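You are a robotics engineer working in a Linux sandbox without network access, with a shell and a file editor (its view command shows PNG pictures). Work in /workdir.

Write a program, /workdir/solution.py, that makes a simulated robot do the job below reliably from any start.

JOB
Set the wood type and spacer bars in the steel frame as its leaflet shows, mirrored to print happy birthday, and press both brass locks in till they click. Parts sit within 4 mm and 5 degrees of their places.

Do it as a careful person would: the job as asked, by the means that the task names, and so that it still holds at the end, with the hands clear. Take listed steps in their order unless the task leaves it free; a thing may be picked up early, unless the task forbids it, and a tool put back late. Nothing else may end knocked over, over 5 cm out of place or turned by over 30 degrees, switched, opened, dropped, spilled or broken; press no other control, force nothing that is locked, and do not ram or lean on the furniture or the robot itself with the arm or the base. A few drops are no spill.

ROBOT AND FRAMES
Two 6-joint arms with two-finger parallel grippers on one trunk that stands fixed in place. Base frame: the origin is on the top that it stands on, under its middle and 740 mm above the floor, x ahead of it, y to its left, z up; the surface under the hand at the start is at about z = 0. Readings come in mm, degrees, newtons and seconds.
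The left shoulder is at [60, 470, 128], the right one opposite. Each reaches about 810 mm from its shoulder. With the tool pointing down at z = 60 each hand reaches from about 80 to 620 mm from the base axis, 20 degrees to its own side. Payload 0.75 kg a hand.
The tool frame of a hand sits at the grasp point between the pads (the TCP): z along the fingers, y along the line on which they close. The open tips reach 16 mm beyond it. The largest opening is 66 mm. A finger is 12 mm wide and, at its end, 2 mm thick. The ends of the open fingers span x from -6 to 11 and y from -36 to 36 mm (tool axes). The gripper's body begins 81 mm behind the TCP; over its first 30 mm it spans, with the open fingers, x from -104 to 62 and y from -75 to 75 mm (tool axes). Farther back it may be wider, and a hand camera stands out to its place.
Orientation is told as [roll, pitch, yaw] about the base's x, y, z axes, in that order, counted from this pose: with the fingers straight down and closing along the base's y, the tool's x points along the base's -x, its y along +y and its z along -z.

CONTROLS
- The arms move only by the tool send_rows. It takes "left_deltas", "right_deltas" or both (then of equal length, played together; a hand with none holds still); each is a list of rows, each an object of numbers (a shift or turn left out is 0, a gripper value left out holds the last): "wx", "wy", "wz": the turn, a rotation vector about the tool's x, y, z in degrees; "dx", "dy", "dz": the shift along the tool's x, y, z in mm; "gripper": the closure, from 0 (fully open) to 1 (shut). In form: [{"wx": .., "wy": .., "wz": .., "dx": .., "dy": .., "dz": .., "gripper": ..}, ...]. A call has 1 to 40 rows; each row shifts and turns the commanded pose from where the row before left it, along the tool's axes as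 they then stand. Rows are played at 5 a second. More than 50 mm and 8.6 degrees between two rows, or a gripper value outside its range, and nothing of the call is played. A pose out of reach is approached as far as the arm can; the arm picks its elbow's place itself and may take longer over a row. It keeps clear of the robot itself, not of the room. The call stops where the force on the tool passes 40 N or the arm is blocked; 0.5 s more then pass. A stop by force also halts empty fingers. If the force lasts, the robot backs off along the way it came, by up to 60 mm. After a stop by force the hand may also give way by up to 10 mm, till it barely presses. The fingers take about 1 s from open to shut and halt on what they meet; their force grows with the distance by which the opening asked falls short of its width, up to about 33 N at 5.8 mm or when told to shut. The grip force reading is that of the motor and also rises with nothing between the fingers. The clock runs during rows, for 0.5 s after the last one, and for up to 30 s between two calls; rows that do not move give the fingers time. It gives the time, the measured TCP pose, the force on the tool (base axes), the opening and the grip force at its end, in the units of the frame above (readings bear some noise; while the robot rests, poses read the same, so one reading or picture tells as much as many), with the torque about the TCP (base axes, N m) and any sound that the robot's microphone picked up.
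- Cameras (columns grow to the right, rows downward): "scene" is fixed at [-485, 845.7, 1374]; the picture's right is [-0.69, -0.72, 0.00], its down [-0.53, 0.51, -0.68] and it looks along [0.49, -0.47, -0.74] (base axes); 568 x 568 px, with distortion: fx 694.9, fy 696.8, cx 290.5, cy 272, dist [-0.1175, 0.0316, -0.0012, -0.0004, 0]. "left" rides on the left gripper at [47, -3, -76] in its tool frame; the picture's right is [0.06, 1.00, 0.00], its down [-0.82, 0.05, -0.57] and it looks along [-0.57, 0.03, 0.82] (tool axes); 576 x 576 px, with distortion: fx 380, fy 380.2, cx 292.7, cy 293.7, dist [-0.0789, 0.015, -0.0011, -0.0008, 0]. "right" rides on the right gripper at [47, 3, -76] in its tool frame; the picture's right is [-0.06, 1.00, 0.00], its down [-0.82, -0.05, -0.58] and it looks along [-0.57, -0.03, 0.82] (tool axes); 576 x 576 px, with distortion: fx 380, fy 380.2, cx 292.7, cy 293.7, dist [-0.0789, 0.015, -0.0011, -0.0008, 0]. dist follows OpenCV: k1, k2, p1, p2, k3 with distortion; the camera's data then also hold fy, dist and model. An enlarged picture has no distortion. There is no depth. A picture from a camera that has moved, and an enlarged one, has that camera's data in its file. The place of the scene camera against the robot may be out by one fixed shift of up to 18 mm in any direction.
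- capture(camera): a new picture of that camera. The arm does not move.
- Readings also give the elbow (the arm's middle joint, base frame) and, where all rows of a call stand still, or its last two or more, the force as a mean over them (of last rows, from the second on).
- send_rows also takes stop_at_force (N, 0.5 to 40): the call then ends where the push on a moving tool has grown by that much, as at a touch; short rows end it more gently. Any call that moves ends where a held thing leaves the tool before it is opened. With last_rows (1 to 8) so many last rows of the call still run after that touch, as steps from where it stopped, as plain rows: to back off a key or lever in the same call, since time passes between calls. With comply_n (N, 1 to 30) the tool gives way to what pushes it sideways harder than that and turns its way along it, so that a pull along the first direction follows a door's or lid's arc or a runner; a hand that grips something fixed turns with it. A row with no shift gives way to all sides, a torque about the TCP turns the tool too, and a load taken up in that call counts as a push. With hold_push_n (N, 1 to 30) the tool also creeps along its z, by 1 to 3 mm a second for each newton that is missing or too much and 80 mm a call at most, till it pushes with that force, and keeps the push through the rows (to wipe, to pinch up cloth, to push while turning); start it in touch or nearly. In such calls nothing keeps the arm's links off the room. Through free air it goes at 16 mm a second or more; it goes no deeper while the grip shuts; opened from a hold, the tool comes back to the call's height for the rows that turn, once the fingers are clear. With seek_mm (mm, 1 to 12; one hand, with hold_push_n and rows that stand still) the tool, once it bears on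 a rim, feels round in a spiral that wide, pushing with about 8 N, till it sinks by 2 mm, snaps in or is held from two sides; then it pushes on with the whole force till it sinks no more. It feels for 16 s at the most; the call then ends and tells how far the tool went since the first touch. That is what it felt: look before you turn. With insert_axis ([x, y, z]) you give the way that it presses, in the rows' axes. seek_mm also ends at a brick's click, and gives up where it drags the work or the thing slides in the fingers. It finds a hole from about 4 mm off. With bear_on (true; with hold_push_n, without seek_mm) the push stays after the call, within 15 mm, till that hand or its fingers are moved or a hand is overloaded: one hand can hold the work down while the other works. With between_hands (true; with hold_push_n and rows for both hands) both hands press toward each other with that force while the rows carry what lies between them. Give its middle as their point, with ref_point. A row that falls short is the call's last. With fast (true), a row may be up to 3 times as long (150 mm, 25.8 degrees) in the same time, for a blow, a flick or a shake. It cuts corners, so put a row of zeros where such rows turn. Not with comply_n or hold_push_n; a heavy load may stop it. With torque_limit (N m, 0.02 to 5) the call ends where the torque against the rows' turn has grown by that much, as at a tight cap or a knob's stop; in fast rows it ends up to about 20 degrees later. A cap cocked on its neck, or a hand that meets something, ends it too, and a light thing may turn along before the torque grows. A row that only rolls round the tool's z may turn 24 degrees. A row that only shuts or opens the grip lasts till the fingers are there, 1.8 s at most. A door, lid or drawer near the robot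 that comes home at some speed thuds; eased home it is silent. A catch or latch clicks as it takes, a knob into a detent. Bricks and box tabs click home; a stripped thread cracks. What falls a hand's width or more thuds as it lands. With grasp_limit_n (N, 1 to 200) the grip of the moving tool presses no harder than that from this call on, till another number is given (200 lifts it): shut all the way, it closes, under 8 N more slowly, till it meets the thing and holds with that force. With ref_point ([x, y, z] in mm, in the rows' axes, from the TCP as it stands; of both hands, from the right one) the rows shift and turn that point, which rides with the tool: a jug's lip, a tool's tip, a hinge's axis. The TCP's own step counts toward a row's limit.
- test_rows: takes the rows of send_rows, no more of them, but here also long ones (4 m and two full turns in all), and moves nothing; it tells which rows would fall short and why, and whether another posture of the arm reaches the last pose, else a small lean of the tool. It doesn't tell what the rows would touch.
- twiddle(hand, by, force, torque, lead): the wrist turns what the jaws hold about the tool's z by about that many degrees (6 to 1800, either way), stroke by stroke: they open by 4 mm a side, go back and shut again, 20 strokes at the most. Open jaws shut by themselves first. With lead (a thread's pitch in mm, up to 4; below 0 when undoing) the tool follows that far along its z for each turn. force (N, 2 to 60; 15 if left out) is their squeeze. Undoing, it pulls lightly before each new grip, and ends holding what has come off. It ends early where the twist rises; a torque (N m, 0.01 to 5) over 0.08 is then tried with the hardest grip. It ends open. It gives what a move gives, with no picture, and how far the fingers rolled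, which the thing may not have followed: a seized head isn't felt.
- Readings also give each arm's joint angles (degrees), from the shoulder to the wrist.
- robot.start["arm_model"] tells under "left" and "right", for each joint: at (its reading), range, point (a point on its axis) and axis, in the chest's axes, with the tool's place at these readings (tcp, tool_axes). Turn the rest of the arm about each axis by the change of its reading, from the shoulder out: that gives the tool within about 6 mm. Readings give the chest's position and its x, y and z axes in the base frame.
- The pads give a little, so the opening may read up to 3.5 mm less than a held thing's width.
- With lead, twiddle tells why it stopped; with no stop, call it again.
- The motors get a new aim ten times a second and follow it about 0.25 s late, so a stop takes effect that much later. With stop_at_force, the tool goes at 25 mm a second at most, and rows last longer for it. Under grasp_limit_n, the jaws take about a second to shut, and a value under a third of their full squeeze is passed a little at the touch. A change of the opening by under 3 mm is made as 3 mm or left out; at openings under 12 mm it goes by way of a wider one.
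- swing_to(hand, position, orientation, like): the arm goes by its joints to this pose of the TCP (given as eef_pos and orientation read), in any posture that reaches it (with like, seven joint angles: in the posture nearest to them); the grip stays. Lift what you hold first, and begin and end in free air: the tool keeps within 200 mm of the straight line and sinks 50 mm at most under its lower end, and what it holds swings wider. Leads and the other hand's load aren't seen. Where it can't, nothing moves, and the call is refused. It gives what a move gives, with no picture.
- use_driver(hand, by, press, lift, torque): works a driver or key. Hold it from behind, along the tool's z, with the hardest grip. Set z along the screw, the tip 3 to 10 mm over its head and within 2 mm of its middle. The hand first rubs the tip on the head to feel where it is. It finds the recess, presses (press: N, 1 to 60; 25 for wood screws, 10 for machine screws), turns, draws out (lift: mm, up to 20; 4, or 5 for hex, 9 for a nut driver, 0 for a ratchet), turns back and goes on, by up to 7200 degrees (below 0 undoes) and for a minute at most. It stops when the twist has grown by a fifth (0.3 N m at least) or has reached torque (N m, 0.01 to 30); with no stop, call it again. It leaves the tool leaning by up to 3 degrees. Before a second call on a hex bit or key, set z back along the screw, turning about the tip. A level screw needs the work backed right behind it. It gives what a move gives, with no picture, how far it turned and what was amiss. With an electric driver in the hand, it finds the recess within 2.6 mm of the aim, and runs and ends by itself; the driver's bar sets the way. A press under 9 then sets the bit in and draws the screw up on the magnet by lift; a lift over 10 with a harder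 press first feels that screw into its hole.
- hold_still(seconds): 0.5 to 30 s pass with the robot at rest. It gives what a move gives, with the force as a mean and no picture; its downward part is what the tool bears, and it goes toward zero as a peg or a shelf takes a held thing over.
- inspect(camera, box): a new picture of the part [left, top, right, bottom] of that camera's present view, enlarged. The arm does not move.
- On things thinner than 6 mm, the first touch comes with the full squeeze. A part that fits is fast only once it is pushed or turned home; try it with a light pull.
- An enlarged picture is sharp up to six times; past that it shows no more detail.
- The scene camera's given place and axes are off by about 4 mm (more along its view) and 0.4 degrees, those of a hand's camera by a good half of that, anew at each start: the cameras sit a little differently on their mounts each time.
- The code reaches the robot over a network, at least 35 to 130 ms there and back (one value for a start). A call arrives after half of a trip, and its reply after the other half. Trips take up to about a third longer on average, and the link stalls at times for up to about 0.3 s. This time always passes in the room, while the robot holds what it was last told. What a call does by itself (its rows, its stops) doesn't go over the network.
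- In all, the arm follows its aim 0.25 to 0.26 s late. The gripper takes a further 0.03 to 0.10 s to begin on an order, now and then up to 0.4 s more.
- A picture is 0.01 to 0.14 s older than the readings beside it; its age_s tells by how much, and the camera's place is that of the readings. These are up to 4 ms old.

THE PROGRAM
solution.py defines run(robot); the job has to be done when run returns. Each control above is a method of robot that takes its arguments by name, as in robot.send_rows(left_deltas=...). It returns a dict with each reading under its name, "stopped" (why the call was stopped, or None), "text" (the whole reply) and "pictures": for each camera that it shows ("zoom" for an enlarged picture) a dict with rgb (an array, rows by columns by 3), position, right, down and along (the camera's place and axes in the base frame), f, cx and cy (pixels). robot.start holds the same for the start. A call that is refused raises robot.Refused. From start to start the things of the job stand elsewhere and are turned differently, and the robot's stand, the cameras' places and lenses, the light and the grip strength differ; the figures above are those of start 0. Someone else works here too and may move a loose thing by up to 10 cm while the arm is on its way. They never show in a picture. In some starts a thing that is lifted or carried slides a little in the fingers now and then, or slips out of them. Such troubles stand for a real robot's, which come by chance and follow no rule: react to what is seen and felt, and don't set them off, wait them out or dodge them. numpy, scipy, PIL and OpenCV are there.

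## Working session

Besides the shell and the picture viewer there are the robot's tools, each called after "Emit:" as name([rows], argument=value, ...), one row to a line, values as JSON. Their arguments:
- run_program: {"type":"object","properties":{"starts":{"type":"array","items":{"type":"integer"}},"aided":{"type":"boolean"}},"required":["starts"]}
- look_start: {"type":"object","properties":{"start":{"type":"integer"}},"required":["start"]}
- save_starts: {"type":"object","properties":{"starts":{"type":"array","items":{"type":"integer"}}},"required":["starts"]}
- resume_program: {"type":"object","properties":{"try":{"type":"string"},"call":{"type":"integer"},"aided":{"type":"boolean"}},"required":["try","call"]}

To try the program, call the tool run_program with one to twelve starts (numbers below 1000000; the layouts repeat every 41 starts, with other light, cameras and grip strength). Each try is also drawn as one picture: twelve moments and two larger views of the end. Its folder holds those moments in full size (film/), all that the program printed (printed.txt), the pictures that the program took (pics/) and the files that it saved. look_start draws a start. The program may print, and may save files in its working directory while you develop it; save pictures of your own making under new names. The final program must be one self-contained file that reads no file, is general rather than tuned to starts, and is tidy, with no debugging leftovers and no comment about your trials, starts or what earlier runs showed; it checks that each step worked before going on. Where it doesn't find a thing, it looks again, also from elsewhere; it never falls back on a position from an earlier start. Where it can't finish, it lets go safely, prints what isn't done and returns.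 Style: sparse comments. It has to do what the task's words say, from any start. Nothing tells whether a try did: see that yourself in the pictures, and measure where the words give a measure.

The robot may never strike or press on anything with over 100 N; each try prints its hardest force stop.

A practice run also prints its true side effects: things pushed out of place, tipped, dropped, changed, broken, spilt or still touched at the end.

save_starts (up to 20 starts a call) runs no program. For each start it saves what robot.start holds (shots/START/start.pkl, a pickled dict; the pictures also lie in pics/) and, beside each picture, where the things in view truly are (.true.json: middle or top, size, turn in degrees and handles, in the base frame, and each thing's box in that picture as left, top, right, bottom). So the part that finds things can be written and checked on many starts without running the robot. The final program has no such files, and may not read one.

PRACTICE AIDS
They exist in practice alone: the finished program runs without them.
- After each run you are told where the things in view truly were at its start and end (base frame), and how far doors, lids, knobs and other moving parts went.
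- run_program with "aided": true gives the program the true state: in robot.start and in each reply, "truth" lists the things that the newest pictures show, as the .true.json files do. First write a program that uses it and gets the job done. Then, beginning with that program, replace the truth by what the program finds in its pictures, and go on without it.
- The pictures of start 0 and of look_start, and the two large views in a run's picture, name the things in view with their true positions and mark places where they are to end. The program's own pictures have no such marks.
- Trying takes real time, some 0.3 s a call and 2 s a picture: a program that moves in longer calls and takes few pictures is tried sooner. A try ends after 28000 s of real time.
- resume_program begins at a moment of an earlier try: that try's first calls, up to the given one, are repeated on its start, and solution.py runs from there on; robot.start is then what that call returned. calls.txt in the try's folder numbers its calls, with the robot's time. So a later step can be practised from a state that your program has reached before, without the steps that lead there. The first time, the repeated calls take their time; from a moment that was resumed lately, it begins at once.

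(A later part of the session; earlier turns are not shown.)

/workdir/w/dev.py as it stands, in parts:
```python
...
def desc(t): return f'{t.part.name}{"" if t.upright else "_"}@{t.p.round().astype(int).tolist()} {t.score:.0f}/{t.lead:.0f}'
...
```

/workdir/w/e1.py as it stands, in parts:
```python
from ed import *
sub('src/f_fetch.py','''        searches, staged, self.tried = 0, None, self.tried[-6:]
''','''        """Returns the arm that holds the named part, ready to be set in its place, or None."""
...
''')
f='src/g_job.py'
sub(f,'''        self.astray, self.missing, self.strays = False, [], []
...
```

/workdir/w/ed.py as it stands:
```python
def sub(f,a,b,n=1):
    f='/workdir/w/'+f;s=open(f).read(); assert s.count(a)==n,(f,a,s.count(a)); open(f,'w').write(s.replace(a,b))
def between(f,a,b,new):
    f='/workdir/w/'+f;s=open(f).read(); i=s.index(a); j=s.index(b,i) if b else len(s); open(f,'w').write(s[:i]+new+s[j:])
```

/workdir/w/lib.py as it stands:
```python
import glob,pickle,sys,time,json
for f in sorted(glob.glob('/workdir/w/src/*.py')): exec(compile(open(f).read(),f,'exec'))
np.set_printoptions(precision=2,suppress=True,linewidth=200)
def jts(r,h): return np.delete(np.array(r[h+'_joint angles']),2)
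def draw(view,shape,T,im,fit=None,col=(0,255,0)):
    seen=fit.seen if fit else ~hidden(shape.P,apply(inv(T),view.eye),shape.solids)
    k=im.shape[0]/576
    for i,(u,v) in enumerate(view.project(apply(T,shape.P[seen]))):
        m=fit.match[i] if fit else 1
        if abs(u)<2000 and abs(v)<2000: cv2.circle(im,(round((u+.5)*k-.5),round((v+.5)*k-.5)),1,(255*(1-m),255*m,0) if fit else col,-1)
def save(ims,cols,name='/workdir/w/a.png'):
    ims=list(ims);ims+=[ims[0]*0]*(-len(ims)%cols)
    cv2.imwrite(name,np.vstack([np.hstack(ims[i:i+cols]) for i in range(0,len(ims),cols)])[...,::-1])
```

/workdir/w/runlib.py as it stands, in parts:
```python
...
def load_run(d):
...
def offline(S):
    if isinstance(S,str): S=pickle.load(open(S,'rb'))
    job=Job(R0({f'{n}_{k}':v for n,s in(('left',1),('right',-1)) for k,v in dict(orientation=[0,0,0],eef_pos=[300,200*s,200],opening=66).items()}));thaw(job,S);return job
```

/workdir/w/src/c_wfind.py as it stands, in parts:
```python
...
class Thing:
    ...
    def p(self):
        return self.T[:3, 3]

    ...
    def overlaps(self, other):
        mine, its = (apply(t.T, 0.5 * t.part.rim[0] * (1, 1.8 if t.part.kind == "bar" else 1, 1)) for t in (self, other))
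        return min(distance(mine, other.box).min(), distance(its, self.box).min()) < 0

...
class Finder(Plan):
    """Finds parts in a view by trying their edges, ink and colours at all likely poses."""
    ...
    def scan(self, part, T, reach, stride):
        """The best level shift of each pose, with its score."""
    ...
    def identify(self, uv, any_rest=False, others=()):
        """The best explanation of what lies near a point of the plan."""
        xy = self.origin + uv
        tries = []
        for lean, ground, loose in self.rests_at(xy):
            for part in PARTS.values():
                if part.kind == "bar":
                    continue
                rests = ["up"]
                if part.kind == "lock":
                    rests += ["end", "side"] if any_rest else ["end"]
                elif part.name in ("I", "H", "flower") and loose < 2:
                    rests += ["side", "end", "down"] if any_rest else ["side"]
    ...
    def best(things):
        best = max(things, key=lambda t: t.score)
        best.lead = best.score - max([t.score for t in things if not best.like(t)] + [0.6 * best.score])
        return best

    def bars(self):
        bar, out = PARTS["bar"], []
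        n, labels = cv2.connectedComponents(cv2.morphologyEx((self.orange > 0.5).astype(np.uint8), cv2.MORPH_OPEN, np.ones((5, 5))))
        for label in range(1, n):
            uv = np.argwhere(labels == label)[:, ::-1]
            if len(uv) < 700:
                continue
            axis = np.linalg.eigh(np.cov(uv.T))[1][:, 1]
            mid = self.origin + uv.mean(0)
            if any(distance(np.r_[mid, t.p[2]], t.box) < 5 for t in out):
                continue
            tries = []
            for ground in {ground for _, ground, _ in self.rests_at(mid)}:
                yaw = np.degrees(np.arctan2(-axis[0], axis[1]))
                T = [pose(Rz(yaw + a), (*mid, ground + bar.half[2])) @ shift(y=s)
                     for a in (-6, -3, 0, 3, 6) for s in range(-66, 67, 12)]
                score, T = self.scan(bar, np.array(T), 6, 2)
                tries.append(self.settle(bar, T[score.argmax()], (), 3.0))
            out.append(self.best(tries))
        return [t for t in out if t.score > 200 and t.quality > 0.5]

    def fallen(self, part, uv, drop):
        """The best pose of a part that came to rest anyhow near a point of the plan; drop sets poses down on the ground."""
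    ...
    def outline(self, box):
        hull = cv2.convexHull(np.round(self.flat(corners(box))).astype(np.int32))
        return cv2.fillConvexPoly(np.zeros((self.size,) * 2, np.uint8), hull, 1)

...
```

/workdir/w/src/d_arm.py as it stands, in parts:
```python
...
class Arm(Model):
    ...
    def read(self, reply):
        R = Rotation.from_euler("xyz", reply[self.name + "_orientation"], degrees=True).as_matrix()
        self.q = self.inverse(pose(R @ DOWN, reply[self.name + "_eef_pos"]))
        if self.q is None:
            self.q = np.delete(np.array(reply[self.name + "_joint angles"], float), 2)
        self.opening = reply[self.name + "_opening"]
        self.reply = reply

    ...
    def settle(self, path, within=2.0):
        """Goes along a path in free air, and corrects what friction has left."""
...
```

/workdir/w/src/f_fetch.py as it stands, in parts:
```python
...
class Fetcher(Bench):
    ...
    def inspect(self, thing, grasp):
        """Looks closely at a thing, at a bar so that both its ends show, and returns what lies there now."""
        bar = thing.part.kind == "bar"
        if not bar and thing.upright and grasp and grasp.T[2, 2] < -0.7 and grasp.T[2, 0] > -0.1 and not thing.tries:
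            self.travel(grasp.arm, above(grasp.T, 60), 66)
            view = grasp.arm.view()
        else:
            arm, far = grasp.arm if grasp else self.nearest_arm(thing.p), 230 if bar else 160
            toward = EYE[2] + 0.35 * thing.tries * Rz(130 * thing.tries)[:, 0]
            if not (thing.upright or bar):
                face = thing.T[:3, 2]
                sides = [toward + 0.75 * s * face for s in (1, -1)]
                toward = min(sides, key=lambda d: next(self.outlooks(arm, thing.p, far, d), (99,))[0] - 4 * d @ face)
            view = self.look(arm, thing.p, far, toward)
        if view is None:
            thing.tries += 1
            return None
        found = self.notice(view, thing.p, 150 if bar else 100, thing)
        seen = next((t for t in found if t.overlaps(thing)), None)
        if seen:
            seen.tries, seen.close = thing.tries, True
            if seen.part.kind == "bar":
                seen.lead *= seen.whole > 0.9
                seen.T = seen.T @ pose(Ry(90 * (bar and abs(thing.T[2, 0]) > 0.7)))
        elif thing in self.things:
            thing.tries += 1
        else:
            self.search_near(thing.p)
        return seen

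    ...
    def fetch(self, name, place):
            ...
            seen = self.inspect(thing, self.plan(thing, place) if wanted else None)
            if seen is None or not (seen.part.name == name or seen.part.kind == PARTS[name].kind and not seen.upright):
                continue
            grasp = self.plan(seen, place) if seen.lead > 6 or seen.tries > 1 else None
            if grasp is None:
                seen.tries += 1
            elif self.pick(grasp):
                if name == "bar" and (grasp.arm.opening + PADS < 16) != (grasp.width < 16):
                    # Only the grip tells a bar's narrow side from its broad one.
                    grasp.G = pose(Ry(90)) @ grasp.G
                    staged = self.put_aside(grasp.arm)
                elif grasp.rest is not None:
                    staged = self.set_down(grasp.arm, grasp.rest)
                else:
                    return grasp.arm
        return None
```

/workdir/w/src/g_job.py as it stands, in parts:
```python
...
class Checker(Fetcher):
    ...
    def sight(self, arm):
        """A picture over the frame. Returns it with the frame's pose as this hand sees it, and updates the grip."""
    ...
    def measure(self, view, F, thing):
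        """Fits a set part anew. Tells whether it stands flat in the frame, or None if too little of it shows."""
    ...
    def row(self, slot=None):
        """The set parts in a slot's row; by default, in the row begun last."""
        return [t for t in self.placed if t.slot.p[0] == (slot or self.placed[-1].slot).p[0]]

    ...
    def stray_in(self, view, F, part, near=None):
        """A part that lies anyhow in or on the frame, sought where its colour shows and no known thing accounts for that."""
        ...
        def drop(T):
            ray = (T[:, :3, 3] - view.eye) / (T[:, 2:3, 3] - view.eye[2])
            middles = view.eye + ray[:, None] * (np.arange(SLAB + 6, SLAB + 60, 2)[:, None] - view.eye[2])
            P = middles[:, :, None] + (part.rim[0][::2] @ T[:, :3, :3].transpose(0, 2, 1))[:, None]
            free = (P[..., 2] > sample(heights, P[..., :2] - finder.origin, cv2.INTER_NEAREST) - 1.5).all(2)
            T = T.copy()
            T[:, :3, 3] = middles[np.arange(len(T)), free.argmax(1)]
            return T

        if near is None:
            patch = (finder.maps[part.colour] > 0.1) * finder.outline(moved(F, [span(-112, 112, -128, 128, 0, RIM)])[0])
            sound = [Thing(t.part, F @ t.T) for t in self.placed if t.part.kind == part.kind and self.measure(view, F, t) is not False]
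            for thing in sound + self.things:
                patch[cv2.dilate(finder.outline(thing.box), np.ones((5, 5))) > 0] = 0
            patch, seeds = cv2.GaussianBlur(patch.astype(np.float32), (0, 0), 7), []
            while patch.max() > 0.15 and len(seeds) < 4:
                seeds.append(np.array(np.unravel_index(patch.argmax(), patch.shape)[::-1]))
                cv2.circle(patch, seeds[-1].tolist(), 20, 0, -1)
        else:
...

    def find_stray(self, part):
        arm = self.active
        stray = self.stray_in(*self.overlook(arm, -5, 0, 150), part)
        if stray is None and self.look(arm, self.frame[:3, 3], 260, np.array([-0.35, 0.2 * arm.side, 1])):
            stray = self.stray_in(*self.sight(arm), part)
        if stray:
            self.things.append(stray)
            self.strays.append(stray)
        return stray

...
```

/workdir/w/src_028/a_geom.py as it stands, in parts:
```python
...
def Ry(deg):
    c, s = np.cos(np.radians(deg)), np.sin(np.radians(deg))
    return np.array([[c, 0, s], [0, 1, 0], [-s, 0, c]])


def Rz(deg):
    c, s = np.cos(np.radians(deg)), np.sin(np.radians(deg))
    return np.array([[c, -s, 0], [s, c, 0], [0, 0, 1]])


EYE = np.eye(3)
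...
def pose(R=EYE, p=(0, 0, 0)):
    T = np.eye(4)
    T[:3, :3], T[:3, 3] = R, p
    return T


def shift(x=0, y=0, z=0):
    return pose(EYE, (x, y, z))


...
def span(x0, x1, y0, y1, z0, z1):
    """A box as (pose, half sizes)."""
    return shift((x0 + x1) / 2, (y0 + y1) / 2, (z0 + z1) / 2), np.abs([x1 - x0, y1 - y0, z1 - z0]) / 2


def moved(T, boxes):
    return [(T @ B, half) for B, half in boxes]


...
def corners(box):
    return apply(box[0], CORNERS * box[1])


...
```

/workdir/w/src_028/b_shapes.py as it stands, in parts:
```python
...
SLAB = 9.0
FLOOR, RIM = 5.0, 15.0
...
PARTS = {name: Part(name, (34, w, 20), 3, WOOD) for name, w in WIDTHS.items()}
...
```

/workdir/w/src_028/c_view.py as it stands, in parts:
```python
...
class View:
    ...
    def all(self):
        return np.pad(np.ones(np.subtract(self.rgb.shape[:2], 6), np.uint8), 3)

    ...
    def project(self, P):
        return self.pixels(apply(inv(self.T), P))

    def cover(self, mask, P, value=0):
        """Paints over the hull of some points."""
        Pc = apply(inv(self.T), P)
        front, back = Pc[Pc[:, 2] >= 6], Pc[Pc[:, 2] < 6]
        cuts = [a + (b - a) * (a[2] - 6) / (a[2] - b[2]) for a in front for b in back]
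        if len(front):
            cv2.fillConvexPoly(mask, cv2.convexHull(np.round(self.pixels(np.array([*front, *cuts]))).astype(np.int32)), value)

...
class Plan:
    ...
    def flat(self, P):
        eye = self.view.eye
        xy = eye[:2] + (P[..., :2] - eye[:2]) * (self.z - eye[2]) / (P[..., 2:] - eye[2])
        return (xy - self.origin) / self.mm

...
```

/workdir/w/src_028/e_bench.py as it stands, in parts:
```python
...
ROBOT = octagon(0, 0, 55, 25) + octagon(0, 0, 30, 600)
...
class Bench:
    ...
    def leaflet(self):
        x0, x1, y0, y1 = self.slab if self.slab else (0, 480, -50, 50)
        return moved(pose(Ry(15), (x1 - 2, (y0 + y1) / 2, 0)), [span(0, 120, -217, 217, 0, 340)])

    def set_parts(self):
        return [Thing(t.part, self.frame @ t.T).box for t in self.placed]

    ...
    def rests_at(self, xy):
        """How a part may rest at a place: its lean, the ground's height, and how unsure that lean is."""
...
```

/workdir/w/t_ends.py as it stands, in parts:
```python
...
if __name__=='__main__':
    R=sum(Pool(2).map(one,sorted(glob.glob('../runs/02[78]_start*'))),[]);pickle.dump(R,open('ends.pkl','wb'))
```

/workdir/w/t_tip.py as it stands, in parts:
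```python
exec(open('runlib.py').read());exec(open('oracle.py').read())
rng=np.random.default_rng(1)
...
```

View /workdir/w/a.png

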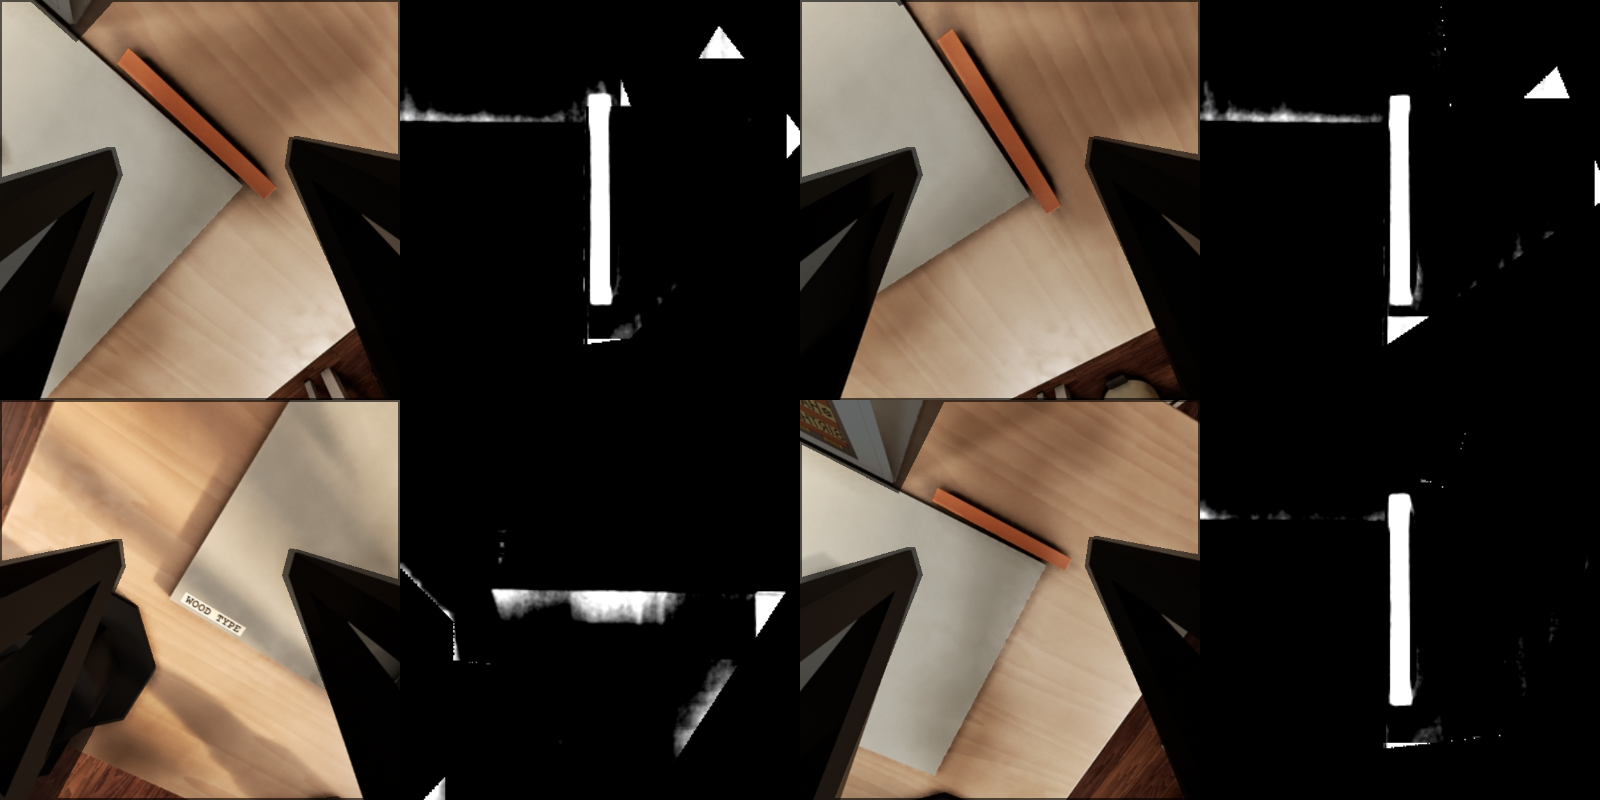

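```bash
cd /workdir/w; cat > t_o.py <<'E'
exec(open('runlib.py').read())
def bars(self):
    bar, out = PARTS["bar"], []
    n, labels = cv2.connectedComponents(cv2.morphologyEx((self.orange > 0.5).astype(np.uint8), cv2.MORPH_OPEN, np.ones((5, 5))))
    for label in range(1, n):
        uv = np.argwhere(labels == label)[:, ::-1]
        if len(uv) < 700: continue
        axis = np.linalg.eigh(np.cov(uv.T))[1][:, 1];mid = self.origin + uv.mean(0);row=[]
        for R in (EYE,Ry(90)):
            tries=[]
            for ground in {g for _, g, loose in self.rests_at(mid)}:
                yaw = np.degrees(np.arctan2(-axis[0], axis[1]))
                T = [pose(Rz(yaw + a)@R, (*mid, ground + bar.drop(R))) @ shift(y=s) for a in (-6, -3, 0, 3, 6) for s in range(-66, 67, 12)]
                score, T = self.scan(bar, np.array(T), 6, 2)
                tries.append(self.settle(bar, T[score.argmax()], (), 3.0))
            t=max(tries,key=lambda t:t.score);row.append(f'{desc(t)} q{t.quality:.2f} w{t.whole:.2f}')
        out.append((len(uv),row))
    return out
def test(v):
    job=offline(v.state)
    if job.slab is None: job=J
    for box in [*ROBOT, *job.leaflet(), *moved(job.frame, [span(-82, 82, -98, 98, 0, RIM)]), *job.set_parts()]: v.cover(v.free, corners(box))
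    return bars(Finder(v,v.eye,250,job.rests_at))
V,_=load_run('../runs/029_start26')
for n in (204,443,479,496,531,544):
    for o in test(V[n]): print(n,o)
for s in (20,21,26,50):
    d=glob.glob(f'../runs/02[78]_start{s}')[0];V,_=load_run(d);J=offline(d+'/state0.pkl')
    for n in [n for n in V if 24<n<54]:
        for o in test(V[n]): print(s,n,o)
E
python3 t_o.py
```

```text
204 (3165, ['bar@[491, 315, 15] 477/0 q0.73 w1.00', 'bar_@[491, 317, 18] 315/0 q0.41 w1.00'])
204 (1329, ['bar@[528, 222, 13] 29/0 q0.08 w0.35', 'bar_@[520, 214, 9] 29/0 q0.11 w0.34'])
204 (894, ['bar@[266, 413, 18] -3/0 q0.33 w0.55', 'bar_@[242, 416, 8] 1/0 q0.26 w0.46'])
204 (1345, ['bar@[553, 427, 7] 66/0 q0.13 w0.44', 'bar_@[555, 423, 17] 57/0 q0.13 w0.40'])
443 (2353, ['bar@[550, -335, 7] 369/0 q0.47 w1.00', 'bar_@[551, -336, 10] 473/0 q0.80 w1.00'])
479 (2305, ['bar@[551, -335, 7] 338/0 q0.40 w1.00', 'bar_@[551, -334, 10] 467/0 q0.79 w1.00'])
496 (1297, ['bar@[278, 412, 8] 96/0 q0.45 w1.00', 'bar_@[276, 411, 9] 104/0 q0.46 w1.00'])
496 (2512, ['bar@[257, 611, 8] 112/0 q0.13 w0.56', 'bar_@[257, 610, 9] 115/0 q0.14 w0.55'])
531 (2388, ['bar@[551, -335, 6] 373/0 q0.46 w1.00', 'bar_@[551, -334, 10] 463/0 q0.77 w1.00'])
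544 (1303, ['bar@[276, 411, 8] 194/0 q0.63 w1.00', 'bar_@[278, 410, 14] 216/0 q0.63 w1.00'])
544 (1592, ['bar@[523, 414, 7] -7/0 q0.26 w1.00', 'bar_@[439, 412, 9] 104/0 q0.62 w1.00'])
544 (3348, ['bar@[238, 606, 8] 154/0 q0.19 w0.75', 'bar_@[260, 608, 9] 208/0 q0.30 w0.66'])
20 26 (3227, ['bar@[400, -188, 15] 501/0 q0.65 w1.00', 'bar_@[401, -189, 17] 378/0 q0.51 w1.00'])
20 31 (1276, ['bar@[-124, -498, 7] 20/0 q0.11 w0.34', 'bar_@[-125, -503, 9] -8/0 q0.10 w0.46'])
20 31 (784, ['bar@[-57, -442, 7] -55/0 q0.07 w0.67', 'bar_@[-61, -419, 9] 1/0 q0.09 w0.30'])
20 31 (822, ['bar@[214, -365, 8] -120/0 q0.12 w0.57', 'bar_@[213, -365, 8] -108/0 q0.13 w0.57'])
20 31 (2069, ['bar@[-78, -291, 7] 33/0 q0.11 w0.44', 'bar_@[-78, -296, 8] 36/0 q0.12 w0.43'])
20 34 (1194, ['bar@[-51, -428, 8] 17/0 q0.03 w0.32', 'bar_@[-47, -434, 9] 1/0 q0.06 w0.34'])
20 37 (869, ['bar@[102, -338, 7] -177/0 q0.22 w0.66', 'bar_@[118, -350, 10] -201/0 q0.21 w0.76'])
20 37 (3141, ['bar@[401, -170, 16] 525/0 q0.82 w0.70', 'bar_@[400, -168, 17] 400/0 q0.61 w0.70'])
20 40 (2670, ['bar@[456, 288, 17] 502/0 q0.78 w1.00', 'bar_@[457, 287, 18] 361/0 q0.59 w1.00'])
20 42 (3053, ['bar@[456, 294, 15] 605/0 q0.82 w1.00', 'bar_@[456, 293, 18] 420/0 q0.52 w1.00'])
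20 42 (4383, ['bar@[356, 456, 12] 563/0 q0.62 w1.00', 'bar_@[362, 454, 19] 589/0 q0.67 w1.00'])
20 44 (3490, ['bar@[362, 455, 20] 509/0 q0.66 w1.00', 'bar_@[361, 459, 13] 573/0 q0.87 w1.00'])
20 44 (1128, ['bar@[102, 585, 7] -126/0 q0.16 w1.00', 'bar_@[98, 590, 9] -89/0 q0.23 w1.00'])
20 44 (2298, ['bar@[137, 646, 8] 42/0 q0.38 w0.90', 'bar_@[148, 645, 8] 50/0 q0.36 w0.83'])
20 47 (1282, ['bar@[-90, 329, 8] 38/0 q0.11 w0.30', 'bar_@[-84, 320, 9] 50/0 q0.13 w0.31'])
20 47 (760, ['bar@[-29, 402, 8] 11/0 q0.22 w0.49', 'bar_@[-38, 410, 9] 18/0 q0.22 w0.47'])
20 47 (2311, ['bar@[247, 554, 7] -18/0 q0.14 w0.65', 'bar_@[232, 532, 8] -31/0 q0.13 w0.85'])
20 50 (723, ['bar@[39, 36, 7] -37/0 q0.12 w0.40', 'bar_@[37, 39, 9] -51/0 q0.11 w0.42'])
20 50 (1642, ['bar@[-70, 323, 7] 69/0 q0.19 w0.32', 'bar_@[-72, 309, 9] 52/0 q0.11 w0.40'])
20 50 (1105, ['bar@[192, 350, 13] -37/0 q0.27 w1.00', 'bar_@[190, 344, 18] -51/0 q0.22 w1.00'])
20 53 (1775, ['bar@[363, 454, 17] 72/0 q0.33 w1.00', 'bar_@[362, 455, 17] 60/0 q0.30 w1.00'])
21 26 (3091, ['bar@[457, -364, 18] 474/0 q0.64 w1.00', 'bar_@[456, -366, 18] 467/0 q0.61 w1.00'])
21 28 (1128, ['bar@[460, -364, 17] 186/0 q0.59 w0.36', 'bar_@[460, -366, 18] 124/0 q0.38 w0.35'])
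21 31 (2046, ['bar@[-86, -320, 8] 82/0 q0.13 w0.41', 'bar_@[-86, -320, 9] 83/0 q0.10 w0.41'])
21 34 (1962, ['bar@[182, -268, 8] 106/0 q0.30 w1.00', 'bar_@[182, -265, 9] 81/0 q0.27 w1.00'])
21 34 (1378, ['bar@[-78, -349, 7] 100/0 q0.33 w0.31', 'bar_@[-78, -342, 8] 85/0 q0.33 w0.34'])
21 34 (829, ['bar@[181, -168, 13] -23/0 q0.22 w0.97', 'bar_@[181, -159, 17] -32/0 q0.20 w0.97'])
21 37 (900, ['bar@[457, -364, 18] 180/0 q0.80 w0.31', 'bar_@[455, -366, 18] 110/0 q0.52 w0.32'])
21 40 (3113, ['bar@[459, 240, 17] 635/0 q0.89 w1.00', 'bar_@[459, 239, 18] 440/0 q0.59 w1.00'])
21 40 (2000, ['bar@[383, 328, 16] 303/0 q0.65 w1.00', 'bar_@[384, 326, 18] 158/0 q0.42 w1.00'])
21 42 (2988, ['bar@[456, 240, 16] 587/0 q0.80 w1.00', 'bar_@[456, 240, 18] 425/0 q0.56 w1.00'])
21 42 (2460, ['bar@[382, 326, 17] 353/0 q0.64 w0.79', 'bar_@[383, 329, 18] 220/0 q0.42 w0.80'])
21 44 (3551, ['bar@[381, 325, 16] 680/0 q0.88 w0.99', 'bar_@[380, 325, 16] 518/0 q0.66 w1.00'])
21 44 (1222, ['bar@[10, 348, 8] -3/0 q0.14 w0.71', 'bar_@[25, 345, 9] -3/0 q0.15 w0.45'])
21 47 (1537, ['bar@[-83, 322, 8] 59/0 q0.11 w0.33', 'bar_@[-89, 332, 8] 72/0 q0.16 w0.31'])
21 50 (1375, ['bar@[7, 54, 7] 1/0 q0.12 w0.47', 'bar_@[8, 54, 8] 8/0 q0.13 w0.46'])
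21 50 (1086, ['bar@[184, 228, 7] -93/0 q0.32 w1.00', 'bar_@[182, 224, 18] -53/0 q0.35 w1.00'])
21 50 (1156, ['bar@[-72, 334, 8] 108/0 q0.39 w0.28', 'bar_@[-70, 336, 9] 98/0 q0.36 w0.27'])
21 50 (815, ['bar@[282, 403, 17] -110/0 q0.12 w1.00', 'bar_@[282, 402, 17] -98/0 q0.13 w1.00'])
21 53 (1734, ['bar@[459, 239, 15] 312/0 q0.89 w0.45', 'bar_@[457, 239, 18] 238/0 q0.64 w0.44'])
21 53 (3530, ['bar@[384, 325, 16] 633/0 q0.82 w0.99', 'bar_@[383, 325, 18] 473/0 q0.58 w1.00'])
21 53 (930, ['bar@[184, 270, 17] -151/0 q0.14 w0.78', 'bar_@[182, 281, 9] -134/0 q0.13 w0.79'])
26 26 (2737, ['bar@[551, -335, 10] 463/0 q0.64 w0.93', 'bar_@[551, -335, 6] 469/0 q0.72 w0.93'])
26 31 (2358, ['bar@[-75, -292, 7] 97/0 q0.11 w0.46', 'bar_@[-76, -293, 8] 99/0 q0.12 w0.46'])
26 31 (1484, ['bar@[179, -193, 13] 43/0 q0.13 w0.44', 'bar_@[180, -193, 8] 57/0 q0.16 w0.45'])
26 34 (1084, ['bar@[-52, -426, 7] -6/0 q0.06 w0.32', 'bar_@[-52, -426, 8] -8/0 q0.05 w0.31'])
26 34 (703, ['bar@[185, -44, 17] -40/0 q0.29 w0.69', 'bar_@[186, -35, 14] -31/0 q0.27 w0.65'])
26 37 (987, ['bar@[189, -181, 17] -108/0 q0.31 w0.90', 'bar_@[187, -180, 8] -111/0 q0.29 w0.90'])
26 40 (2298, ['bar@[494, 317, 16] 361/0 q0.72 w0.66', 'bar_@[493, 317, 17] 265/0 q0.55 w0.67'])
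26 40 (1509, ['bar@[386, 356, 15] 378/0 q0.82 w1.00', 'bar_@[387, 354, 17] 220/0 q0.52 w1.00'])
26 42 (1993, ['bar@[533, 213, 13] -82/0 q0.08 w0.69', 'bar_@[537, 216, 8] -76/0 q0.06 w0.68'])
26 42 (3085, ['bar@[492, 317, 17] 536/0 q0.76 w0.91', 'bar_@[491, 318, 17] 400/0 q0.58 w0.89'])
26 42 (3099, ['bar@[385, 355, 16] 572/0 q0.82 w0.94', 'bar_@[385, 355, 18] 367/0 q0.53 w0.93'])
26 44 (3555, ['bar@[384, 353, 16] 647/0 q0.84 w1.00', 'bar_@[384, 353, 18] 486/0 q0.58 w1.00'])
26 44 (1312, ['bar@[24, 360, 7] 49/0 q0.34 w1.00', 'bar_@[28, 362, 8] 37/0 q0.32 w1.00'])
26 44 (1041, ['bar@[331, 413, 7] 139/0 q0.56 w1.00', 'bar_@[329, 412, 9] 151/0 q0.56 w1.00'])
26 47 (1332, ['bar@[-94, 337, 8] 50/0 q0.14 w0.30', 'bar_@[-96, 336, 8] 53/0 q0.13 w0.30'])
26 47 (1126, ['bar@[243, 470, 16] -15/0 q0.06 w0.29', 'bar_@[226, 449, 14] -12/0 q0.13 w0.47'])
26 50 (1739, ['bar@[192, 178, 17] -70/0 q0.13 w0.91', 'bar_@[186, 131, 9] -49/0 q0.24 w0.96'])
26 50 (1857, ['bar@[127, 259, 8] -194/0 q0.16 w1.00', 'bar_@[135, 249, 9] -134/0 q0.16 w1.00'])
26 50 (1421, ['bar@[-68, 332, 8] 98/0 q0.24 w0.31', 'bar_@[-67, 332, 8] 93/0 q0.23 w0.31'])
26 50 (1738, ['bar@[264, 401, 17] -38/0 q0.20 w1.00', 'bar_@[263, 401, 18] 25/0 q0.18 w1.00'])
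26 53 (2084, ['bar@[78, 253, 7] 65/0 q0.06 w0.41', 'bar_@[75, 238, 8] 48/0 q0.03 w0.49'])
26 53 (3560, ['bar@[387, 353, 17] 573/0 q0.75 w1.00', 'bar_@[388, 352, 17] 395/0 q0.51 w1.00'])
50 31 (1633, ['bar@[-92, -323, 7] 62/0 q0.12 w0.35', 'bar_@[-87, -311, 8] 57/0 q0.10 w0.38'])
50 34 (1570, ['bar@[-77, -322, 7] 66/0 q0.13 w0.41', 'bar_@[-76, -336, 9] 87/0 q0.18 w0.33'])
50 40 (3138, ['bar@[465, 61, 16] 598/0 q0.81 w1.00', 'bar_@[465, 61, 17] 421/0 q0.52 w1.00'])
50 40 (3252, ['bar@[454, 241, 17] 625/0 q0.87 w1.00', 'bar_@[454, 240, 18] 446/0 q0.58 w1.00'])
50 40 (3072, ['bar@[392, 279, 15] 528/0 q0.85 w1.00', 'bar_@[393, 278, 18] 393/0 q0.65 w1.00'])
50 42 (2870, ['bar@[452, 240, 17] 526/0 q0.74 w1.00', 'bar_@[453, 240, 17] 412/0 q0.62 w1.00'])
50 42 (919, ['bar@[608, 243, 13] 68/0 q0.19 w0.25', 'bar_@[608, 243, 14] 66/0 q0.20 w0.26'])
50 42 (1944, ['bar@[392, 278, 18] 306/0 q0.71 w0.90', 'bar_@[392, 278, 17] 237/0 q0.61 w0.91'])
50 44 (2499, ['bar@[390, 277, 15] 510/0 q0.88 w0.66', 'bar_@[389, 277, 17] 468/0 q0.80 w0.69'])
50 47 (1619, ['bar@[179, 322, 7] -66/0 q0.26 w1.00', 'bar_@[180, 324, 9] -16/0 q0.28 w1.00'])
50 47 (2103, ['bar@[-20, 323, 8] 67/0 q0.11 w0.44', 'bar_@[-20, 323, 9] 57/0 q0.09 w0.42'])
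50 47 (1010, ['bar@[168, 517, 7] -144/0 q0.24 w1.00', 'bar_@[169, 518, 9] -68/0 q0.34 w1.00'])
50 47 (1264, ['bar@[248, 541, 7] -65/0 q0.09 w0.65', 'bar_@[239, 540, 8] -149/0 q0.07 w0.97'])
50 50 (3049, ['bar@[183, 230, 13] -99/0 q0.09 w1.00', 'bar_@[180, 248, 8] 16/0 q0.25 w1.00'])
50 50 (2491, ['bar@[-8, 73, 7] 85/0 q0.12 w0.59', 'bar_@[-6, 73, 8] 66/0 q0.11 w0.59'])
50 50 (723, ['bar@[-146, 262, 8] 49/0 q0.17 w0.18', 'bar_@[-144, 262, 8] 37/0 q0.17 w0.19'])
50 53 (2914, ['bar@[454, 239, 14] 516/0 q0.91 w0.69', 'bar_@[453, 240, 18] 425/0 q0.67 w0.69'])
50 53 (960, ['bar@[392, 278, 17] 203/0 q0.76 w0.34', 'bar_@[391, 278, 17] 147/0 q0.60 w0.34'])
50 53 (1687, ['bar@[277, 414, 13] 16/0 q0.33 w1.00', 'bar_@[349, 412, 14] 22/0 q0.33 w0.75'])
```

```bash
cd /workdir/w; python3 - <<'E'
exec(open('ed.py').read())
between('src/c_wfind.py','''            tries = []
            for ground in {ground''','''            out.append(self.best(tries))''','''            yaw, tries = np.degrees(np.arctan2(-axis[0], axis[1])), []
            for (lean, ground, _), rest in itertools.product(self.rests_at(mid) + [(EYE, SLAB / 2, 0)], (EYE, Ry(90))):
                T = [pose(lean @ Rz(yaw + a) @ rest, (*mid, ground + bar.drop(rest))) @ shift(y=s)
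                     for a in (-6, -3, 0, 3, 6) for s in range(-66, 67, 12)]
                score, T = self.scan(bar, np.array(T), 6, 2)
                if score.max() > 40:
                    tries.append(self.settle(bar, T[score.argmax()], (), 4.0))
''')
sub('src/c_wfind.py','            out.append(self.best(tries))\n','            out += [self.best(tries)] if tries else []\n')
sub('src/f_fetch.py','''            if seen.part.kind == "bar":
                seen.lead *= seen.whole > 0.9
                seen.T = seen.T @ pose(Ry(90 * (bar and abs(thing.T[2, 0]) > 0.7)))
''','''            if seen.part.kind == "bar" and (seen.whole < 0.9 or seen.strength < 0.7):
                seen.lead = 0
''')
sub('src/f_fetch.py',"# Only the grip tells a bar's narrow side from its broad one.","# The grip tells that the bar lay on another side than it seemed to.")
between('src/g_job.py','''        if near is None:
            patch''','''    def find_stray''','''        sound = [finder.outline(Thing(t.part, F @ t.T).box) for t in self.placed
                 if t.part.kind == part.kind and self.measure(view, F, t) is not False]
        if near is None:
            patch = (finder.maps[part.colour] > 0.1) * finder.outline(moved(F, [span(-112, 112, -128, 128, 0, RIM)])[0])
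            for known in sound + [finder.outline(t.box) for t in self.things]:
                patch[cv2.dilate(known, np.ones((5, 5))) > 0] = 0
            patch, seeds = cv2.GaussianBlur(patch.astype(np.float32), (0, 0), 7), []
            while patch.max() > 0.15 and len(seeds) < 4:
                seeds.append(np.array(np.unravel_index(patch.argmax(), patch.shape)[::-1]))
                cv2.circle(patch, seeds[-1].tolist(), 20, 0, -1)
        else:
            seeds = [np.round(finder.flat(near))]
        found = [t for t in (finder.fallen(part, uv, drop) for uv in seeds) if t.strength > (0.4 if near is None else 0.25)]
        found = [t for t in found if all(known[finder.outline(t.box) > 0].mean() < 0.6 for known in sound)]
        return max(found, key=lambda t: t.score, default=None)

''')
E
cat > t_o.py <<'E'
exec(open('runlib.py').read())
from multiprocessing import Pool
def test(v,J):
    job=J
    for box in [*ROBOT, *job.leaflet(), *moved(job.frame, [span(-82, 82, -98, 98, 0, RIM)])]: v.cover(v.free, corners(box))
    return Finder(v,v.eye,250,job.rests_at).bars()
def one(d):
    V,_=load_run(d);J=offline(d+'/state0.pkl');t0=time.time();L=[]
    for n in [n for n in V if 24<n<54]: L+=[t for t in test(V[n],J) if -30<t.p[0]<640 and abs(t.p[1])<580]
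    G=[]
    for t in sorted(L,key=lambda t:-t.score):
        g=next((g for g in G if g[0].overlaps(t)),None)
        if g: g.append(t)
        else: G.append([t])
    return d[-7:]+' %.0fs '%(time.time()-t0)+' | '.join(desc(g[0])+' tilt%.0f '%np.degrees(np.arccos(np.abs(g[0].T[2,:3]).max()))+''.join('u' if t.upright else 'n' for t in g) for g in G)
for l in Pool(2).imap(one,sorted(glob.glob('../runs/02[78]_start*'))): print(l)
V,_=load_run('../runs/029_start26')
for n in (546,548,554):
    v=V[n];job=offline(v.state);arm=job.active;arm.view=lambda:v;_,F=job.sight(arm);t=job.stray_in(v,F,PARTS['bar'],None if n!=548 else np.array([337,-7,30.]));print(n,t and desc(t))
E
python3 t_o.py
```

```text
start10 3s bar@[507, 293, 17] 565/137 tilt2 uu | bar@[398, 241, 15] 558/145 tilt12 uuu | bar@[285, 409, 17] 417/14 tilt1 u | bar@[531, -383, 9] 367/100 tilt2 u
start12 3s bar@[401, -328, 12] 547/141 tilt10 uuu | bar@[403, 214, 11] 547/135 tilt10 uuu | bar@[506, 315, 12] 518/150 tilt2 uu
start14 3s bar@[455, 250, 17] 621/166 tilt1 uuu | bar@[403, -234, 15] 517/108 tilt2 uu | bar_@[394, 249, 17] 471/21 tilt9 nuuu
_start4 3s bar@[477, 177, 11] 627/116 tilt2 uuu | bar@[398, -235, 17] 555/98 tilt1 uu | bar@[389, 247, 15] 506/44 tilt13 uuuu
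start44 3s bar@[393, 283, 15] 556/141 tilt13 uuu | bar@[436, 228, 18] 546/121 tilt5 uuu | bar@[361, -265, 16] 377/136 tilt2 uu
start46 3s bar@[354, 211, 16] 582/94 tilt0 uuu | bar@[412, -285, 19] 572/126 tilt9 uu | bar@[453, 195, 19] 531/98 tilt2 uuu | bar_@[268, 362, 17] 207/7 tilt5 n
start48 3s bar@[536, 295, 15] 597/123 tilt1 uu | bar@[420, 227, 12] 591/166 tilt7 uuu | bar@[387, -391, 5] 568/28 tilt2 uu
start50 3s bar@[454, 241, 17] 625/167 tilt3 uuu | bar@[465, 61, 16] 597/112 tilt1 u | bar@[392, 280, 15] 529/132 tilt1 uuuu
start54 3s bar@[473, -280, 20] 603/153 tilt2 u | bar@[453, 193, 19] 556/130 tilt2 uuu | bar@[388, 278, 11] 553/149 tilt13 uuuu
_start6 3s bar@[410, -359, 17] 661/126 tilt1 uuu | bar@[392, 240, 14] 609/110 tilt3 uuuu | bar@[452, 240, 18] 557/117 tilt2 uuu
start63 3s bar@[322, 362, 16] 629/132 tilt1 uuuunu | bar@[440, 311, 18] 548/121 tilt4 uuu | bar@[488, 30, 17] 420/100 tilt1 u
_start8 2s bar@[465, 238, 18] 576/132 tilt1 uuu | bar@[426, -248, 15] 572/136 tilt9 uu | bar@[412, 209, 11] 560/153 tilt11 uuu
start15 3s bar@[363, -356, 10] 609/131 tilt1 uuu | bar@[465, 284, 14] 588/157 tilt0 uuu | bar@[389, 208, 10] 562/102 tilt10 uuu
start17 3s bar@[353, 378, 11] 638/166 tilt2 uuuuuu | bar@[521, -313, 17] 618/185 tilt1 u | bar@[452, 246, 17] 574/142 tilt2 uuu
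start19 3s bar@[472, 280, 18] 560/137 tilt6 uu | bar@[523, -382, 18] 546/101 tilt2 u | bar@[471, 69, 19] 484/188 tilt1 uu
start20 3s bar@[361, 457, 9] 658/70 tilt18 un | bar@[456, 294, 14] 606/140 tilt1 uu | bar@[402, -176, 14] 531/123 tilt3 uu
start21 3s bar@[381, 325, 16] 680/152 tilt1 uuuu | bar@[459, 240, 17] 635/184 tilt2 uuu | bar@[458, -367, 12] 600/125 tilt8 uu
start24 3s bar@[538, 284, 13] 635/132 tilt4 uu | bar@[394, 236, 17] 630/153 tilt2 uuu | bar@[397, -208, 13] 573/143 tilt1 uu
start26 4s bar@[384, 353, 16] 647/158 tilt2 uuuu | bar@[492, 317, 17] 537/132 tilt2 uu | bar_@[551, -335, 6] 469/6 tilt2 n
start27 2s bar@[506, 222, 11] 597/209 tilt1 uun | bar@[461, 240, 18] 566/126 tilt1 uuu | bar@[394, -390, 13] 504/94 tilt5 uu
start28 3s bar@[463, 247, 17] 580/137 tilt1 uuu | bar@[393, 235, 12] 549/83 tilt8 uuuu | bar@[333, -144, 15] 548/124 tilt7 uu
start29 2s bar@[510, 302, 15] 589/153 tilt2 uu | bar@[399, 284, 15] 582/154 tilt10 uuuu | bar@[448, -321, 18] 559/116 tilt3 uu
start57 3s bar@[464, 197, 10] 623/152 tilt4 uuu | bar@[400, -282, 14] 579/133 tilt12 uu | bar@[401, 275, 11] 566/144 tilt9 uuu
start66 3s bar@[359, -368, 17] 616/176 tilt2 uuunu | bar@[407, 324, 12] 563/168 tilt10 uuu | bar@[539, 244, 16] 420/95 tilt0 uu
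546 None
548 None
554 None
```

```bash
cd /workdir/w; python3 - <<'E'
exec(open('ed.py').read())
sub('src/c_wfind.py','''            yaw, tries = np.degrees(np.arctan2(-axis[0], axis[1])), []
            for (lean, ground, _), rest in itertools.product(self.rests_at(mid) + [(EYE, SLAB / 2, 0)], (EYE, Ry(90))):
''','''            yaw, rests, tries = np.degrees(np.arctan2(-axis[0], axis[1])), self.rests_at(mid), []
            rests += [(EYE, SLAB / 2, 3.0) for _, ground, _ in rests if ground == 0]
            for (lean, ground, loose), rest in itertools.product(rests, (EYE, Ry(90))):
''')
sub('src/c_wfind.py','T[score.argmax()], (), 4.0))\n            out +=','T[score.argmax()], (), loose))\n            out +=')
E
python3 t_o.py | head -24
```

```text
start10 4s bar@[507, 293, 17] 562/137 tilt1 uu | bar@[400, 241, 17] 419/167 tilt1 uu | bar@[285, 409, 17] 415/14 tilt1 u | bar@[531, -383, 8] 366/101 tilt1 u
start12 2s bar@[507, 316, 17] 499/154 tilt1 uu | bar@[403, 216, 17] 414/69 tilt0 uu | bar@[404, -325, 18] 409/29 tilt0 uuu
start14 2s bar@[455, 250, 17] 619/176 tilt1 uuu | bar@[403, -234, 15] 507/125 tilt1 uu | bar@[395, 249, 16] 443/169 tilt1 uuuu
_start4 3s bar@[476, 179, 14] 598/94 tilt2 uuu | bar@[398, -235, 17] 554/222 tilt1 uu | bar@[391, 247, 16] 505/82 tilt1 uuuu
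start44 2s bar@[435, 229, 17] 510/139 tilt2 uuu | bar@[361, -265, 17] 374/137 tilt1 uu | bar@[395, 282, 16] 275/81 tilt2 u
start46 3s bar@[354, 211, 16] 582/101 tilt0 uu | bar@[453, 194, 18] 535/118 tilt1 uuu | bar_@[411, -284, 18] 441/26 tilt1 nu | bar_@[270, 362, 13] 205/27 tilt5 n
start48 3s bar@[536, 295, 13] 596/123 tilt1 uu | bar@[387, -390, 7] 557/21 tilt0 u | bar@[421, 226, 16] 457/118 tilt0 uun | bar@[393, -391, 18] 427/39 tilt0 u
start50 2s bar@[454, 241, 17] 620/206 tilt2 uuu | bar@[465, 62, 16] 597/145 tilt1 u | bar@[392, 279, 16] 525/152 tilt1 uuuu | bar_@[180, 234, 14] 201/32 tilt15 n
start54 3s bar@[473, -279, 17] 591/120 tilt1 u | bar@[453, 193, 18] 555/131 tilt1 uuu | bar@[391, 276, 17] 431/87 tilt1 uuuu
_start6 2s bar@[410, -359, 16] 660/135 tilt1 uuu | bar@[392, 240, 15] 604/194 tilt2 uuuu | bar@[452, 240, 18] 557/125 tilt1 uuu
start63 2s bar@[322, 362, 16] 629/142 tilt1 uuuuu | bar@[440, 311, 16] 518/142 tilt2 uuu | bar@[488, 30, 17] 418/101 tilt0 u
_start8 2s bar@[465, 238, 18] 574/137 tilt1 uuu | bar@[427, -249, 16] 424/15 tilt0 uu | bar@[415, 208, 15] 351/134 tilt1 u
start15 2s bar@[362, -359, 16] 602/127 tilt0 uuu | bar@[465, 285, 16] 586/165 tilt0 uuu | bar@[392, 201, 16] 448/88 tilt1 uuu
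start17 2s bar@[352, 377, 16] 632/159 tilt0 uuuuuu | bar@[521, -313, 17] 616/165 tilt0 u | bar@[452, 246, 17] 571/137 tilt1 uuu
start19 2s bar@[523, -382, 17] 540/113 tilt1 u | bar@[473, 280, 16] 503/95 tilt1 uu | bar@[471, 69, 18] 478/182 tilt0 uu
start20 3s bar@[361, 457, 9] 662/80 tilt18 un | bar@[456, 294, 15] 604/158 tilt1 uu | bar@[401, -170, 16] 520/203 tilt2 uu
start21 2s bar@[381, 325, 16] 678/168 tilt1 uuuu | bar@[459, 240, 17] 632/253 tilt1 uuu | bar_@[456, -366, 18] 473/6 tilt1 n
start24 3s bar@[538, 284, 13] 633/131 tilt4 uu | bar@[394, 236, 17] 629/162 tilt1 uu | bar@[398, -209, 15] 568/147 tilt1 uu
start26 3s bar@[384, 353, 16] 645/169 tilt1 uuuu | bar@[492, 317, 17] 534/138 tilt1 uu | bar@[551, -335, 9] 462/6 tilt0 u
start27 2s bar@[506, 222, 14] 574/185 tilt0 uu | bar@[461, 240, 17] 567/138 tilt1 uuu | bar@[396, -389, 17] 503/129 tilt1 uu
start28 3s bar@[463, 248, 17] 579/145 tilt0 uuu | bar@[332, -146, 17] 549/136 tilt1 uu | bar@[395, 234, 16] 492/108 tilt1 uuu
start29 2s bar@[511, 302, 16] 583/156 tilt1 uu | bar@[448, -320, 17] 548/128 tilt1 u | bar@[401, 283, 16] 483/77 tilt0 uuuu
start57 2s bar@[461, 196, 18] 559/144 tilt0 uuu | bar@[407, 277, 17] 481/138 tilt1 uuu | bar_@[404, -284, 18] 439/65 tilt2 nu
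start66 3s bar@[359, -368, 16] 617/178 tilt1 uuuu | bar@[410, 322, 17] 550/206 tilt0 uuu | bar@[539, 244, 16] 420/97 tilt0 uu
```

```bash
cd /workdir/w; cat > t_o2.py <<'E'
exec(open('runlib.py').read())
ims=[]
for d,p in (('027_start12',(403,214)),('027_start12',(404,-325)),('027_start44',(395,282)),('028_start57',(404,-284))):
    d='../runs/'+d;V,_=load_run(d);job=offline(d+'/state0.pkl');best=None
    for n in [n for n in V if 24<n<54]:
        v=V[n]
        for box in [*ROBOT, *job.leaflet(), *moved(job.frame, [span(-82, 82, -98, 98, 0, RIM)])]: v.cover(v.free, corners(box))
        f=Finder(v,v.eye,250,job.rests_at)
        for t in f.bars():
            if norm(t.p[:2]-p)<20:
                u=f.settle(t.part,t.T,(),4.0);u=f.settle(t.part,u.T,(),4.0)
                if best is None or u.score>best[0].score: best=u,t,v
    u,t,v=best
    for x in (t,u):
        im=cv2.resize(v.rgb,None,fx=3,fy=3,interpolation=cv2.INTER_CUBIC);draw(v,x.part,x.T,im);c=(v.project(x.p)*3).astype(int);im=np.pad(im,((400,400),(400,400),(0,0)))[c[1]:c[1]+800,c[0]+200:c[0]+600].copy()
        cv2.putText(im,desc(x),(2,15),0,.5,(0,0,255),1);ims.append(im[100:700])
    print(v.eye)
save(ims,4)
E
python3 t_o2.py
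```

```text
[473.1   95.31 319.2 ]
[ 469.09 -316.49  320.5 ]Traceback (most recent call last):
  File "/workdir/w/t_o2.py", line 16, in <module>
    cv2.putText(im,desc(x),(2,15),0,.5,(0,0,255),1);ims.append(im[100:700])
    ~~~~~~~~~~~^^^^^^^^^^^^^^^^^^^^^^^^^^^^^^^^^^^^
cv2.error: OpenCV(4.12.0) :-1: error: (-5:Bad argument) in function 'putText'
> Overload resolution failed:
>  - Layout of the output array img is incompatible with cv::Mat
>  - Expected Ptr<cv::UMat> for argument 'img'
```

View /workdir/w/a.png

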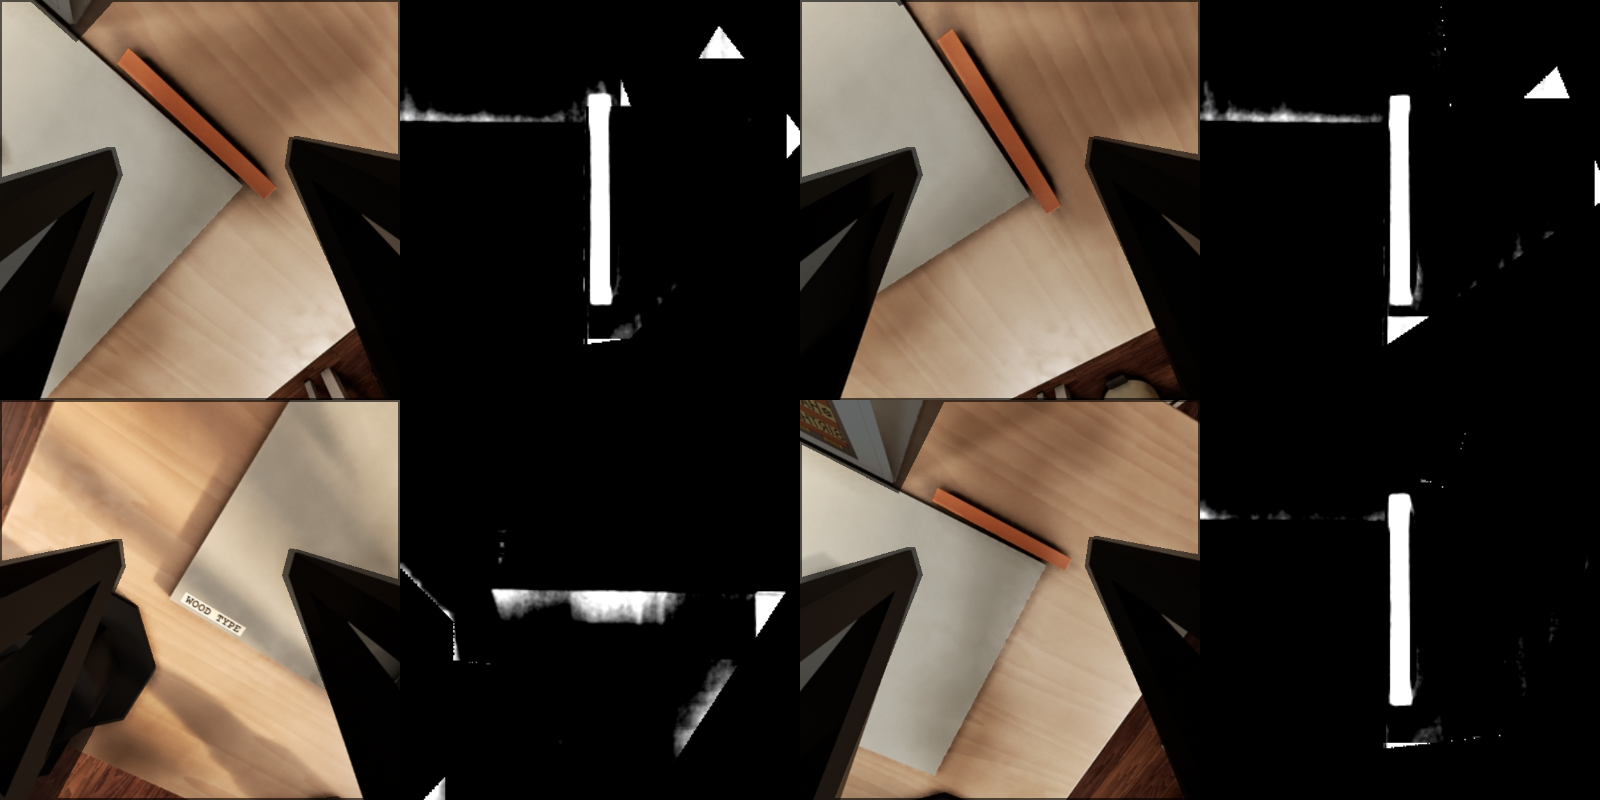

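```bash
cd /workdir/w; python3 - <<'E'
s=open('t_o2.py').read()
s=s.replace("c=(v.project(x.p)*3).astype(int);im=np.pad(im,((400,400),(400,400),(0,0)))[c[1]:c[1]+800,c[0]+200:c[0]+600].copy()","c=v.project(x.p)*3;im=cv2.getRectSubPix(im,(400,400),tuple(map(float,c)))").replace("im[100:700]","im")
open('t_o2.py','w').write(s)
E
python3 t_o2.py
```

```text
[473.1   95.31 319.2 ]
[ 469.09 -316.49  320.5 ]
[308.5  397.65 321.61]
[ 471.23 -317.02  319.25]
```

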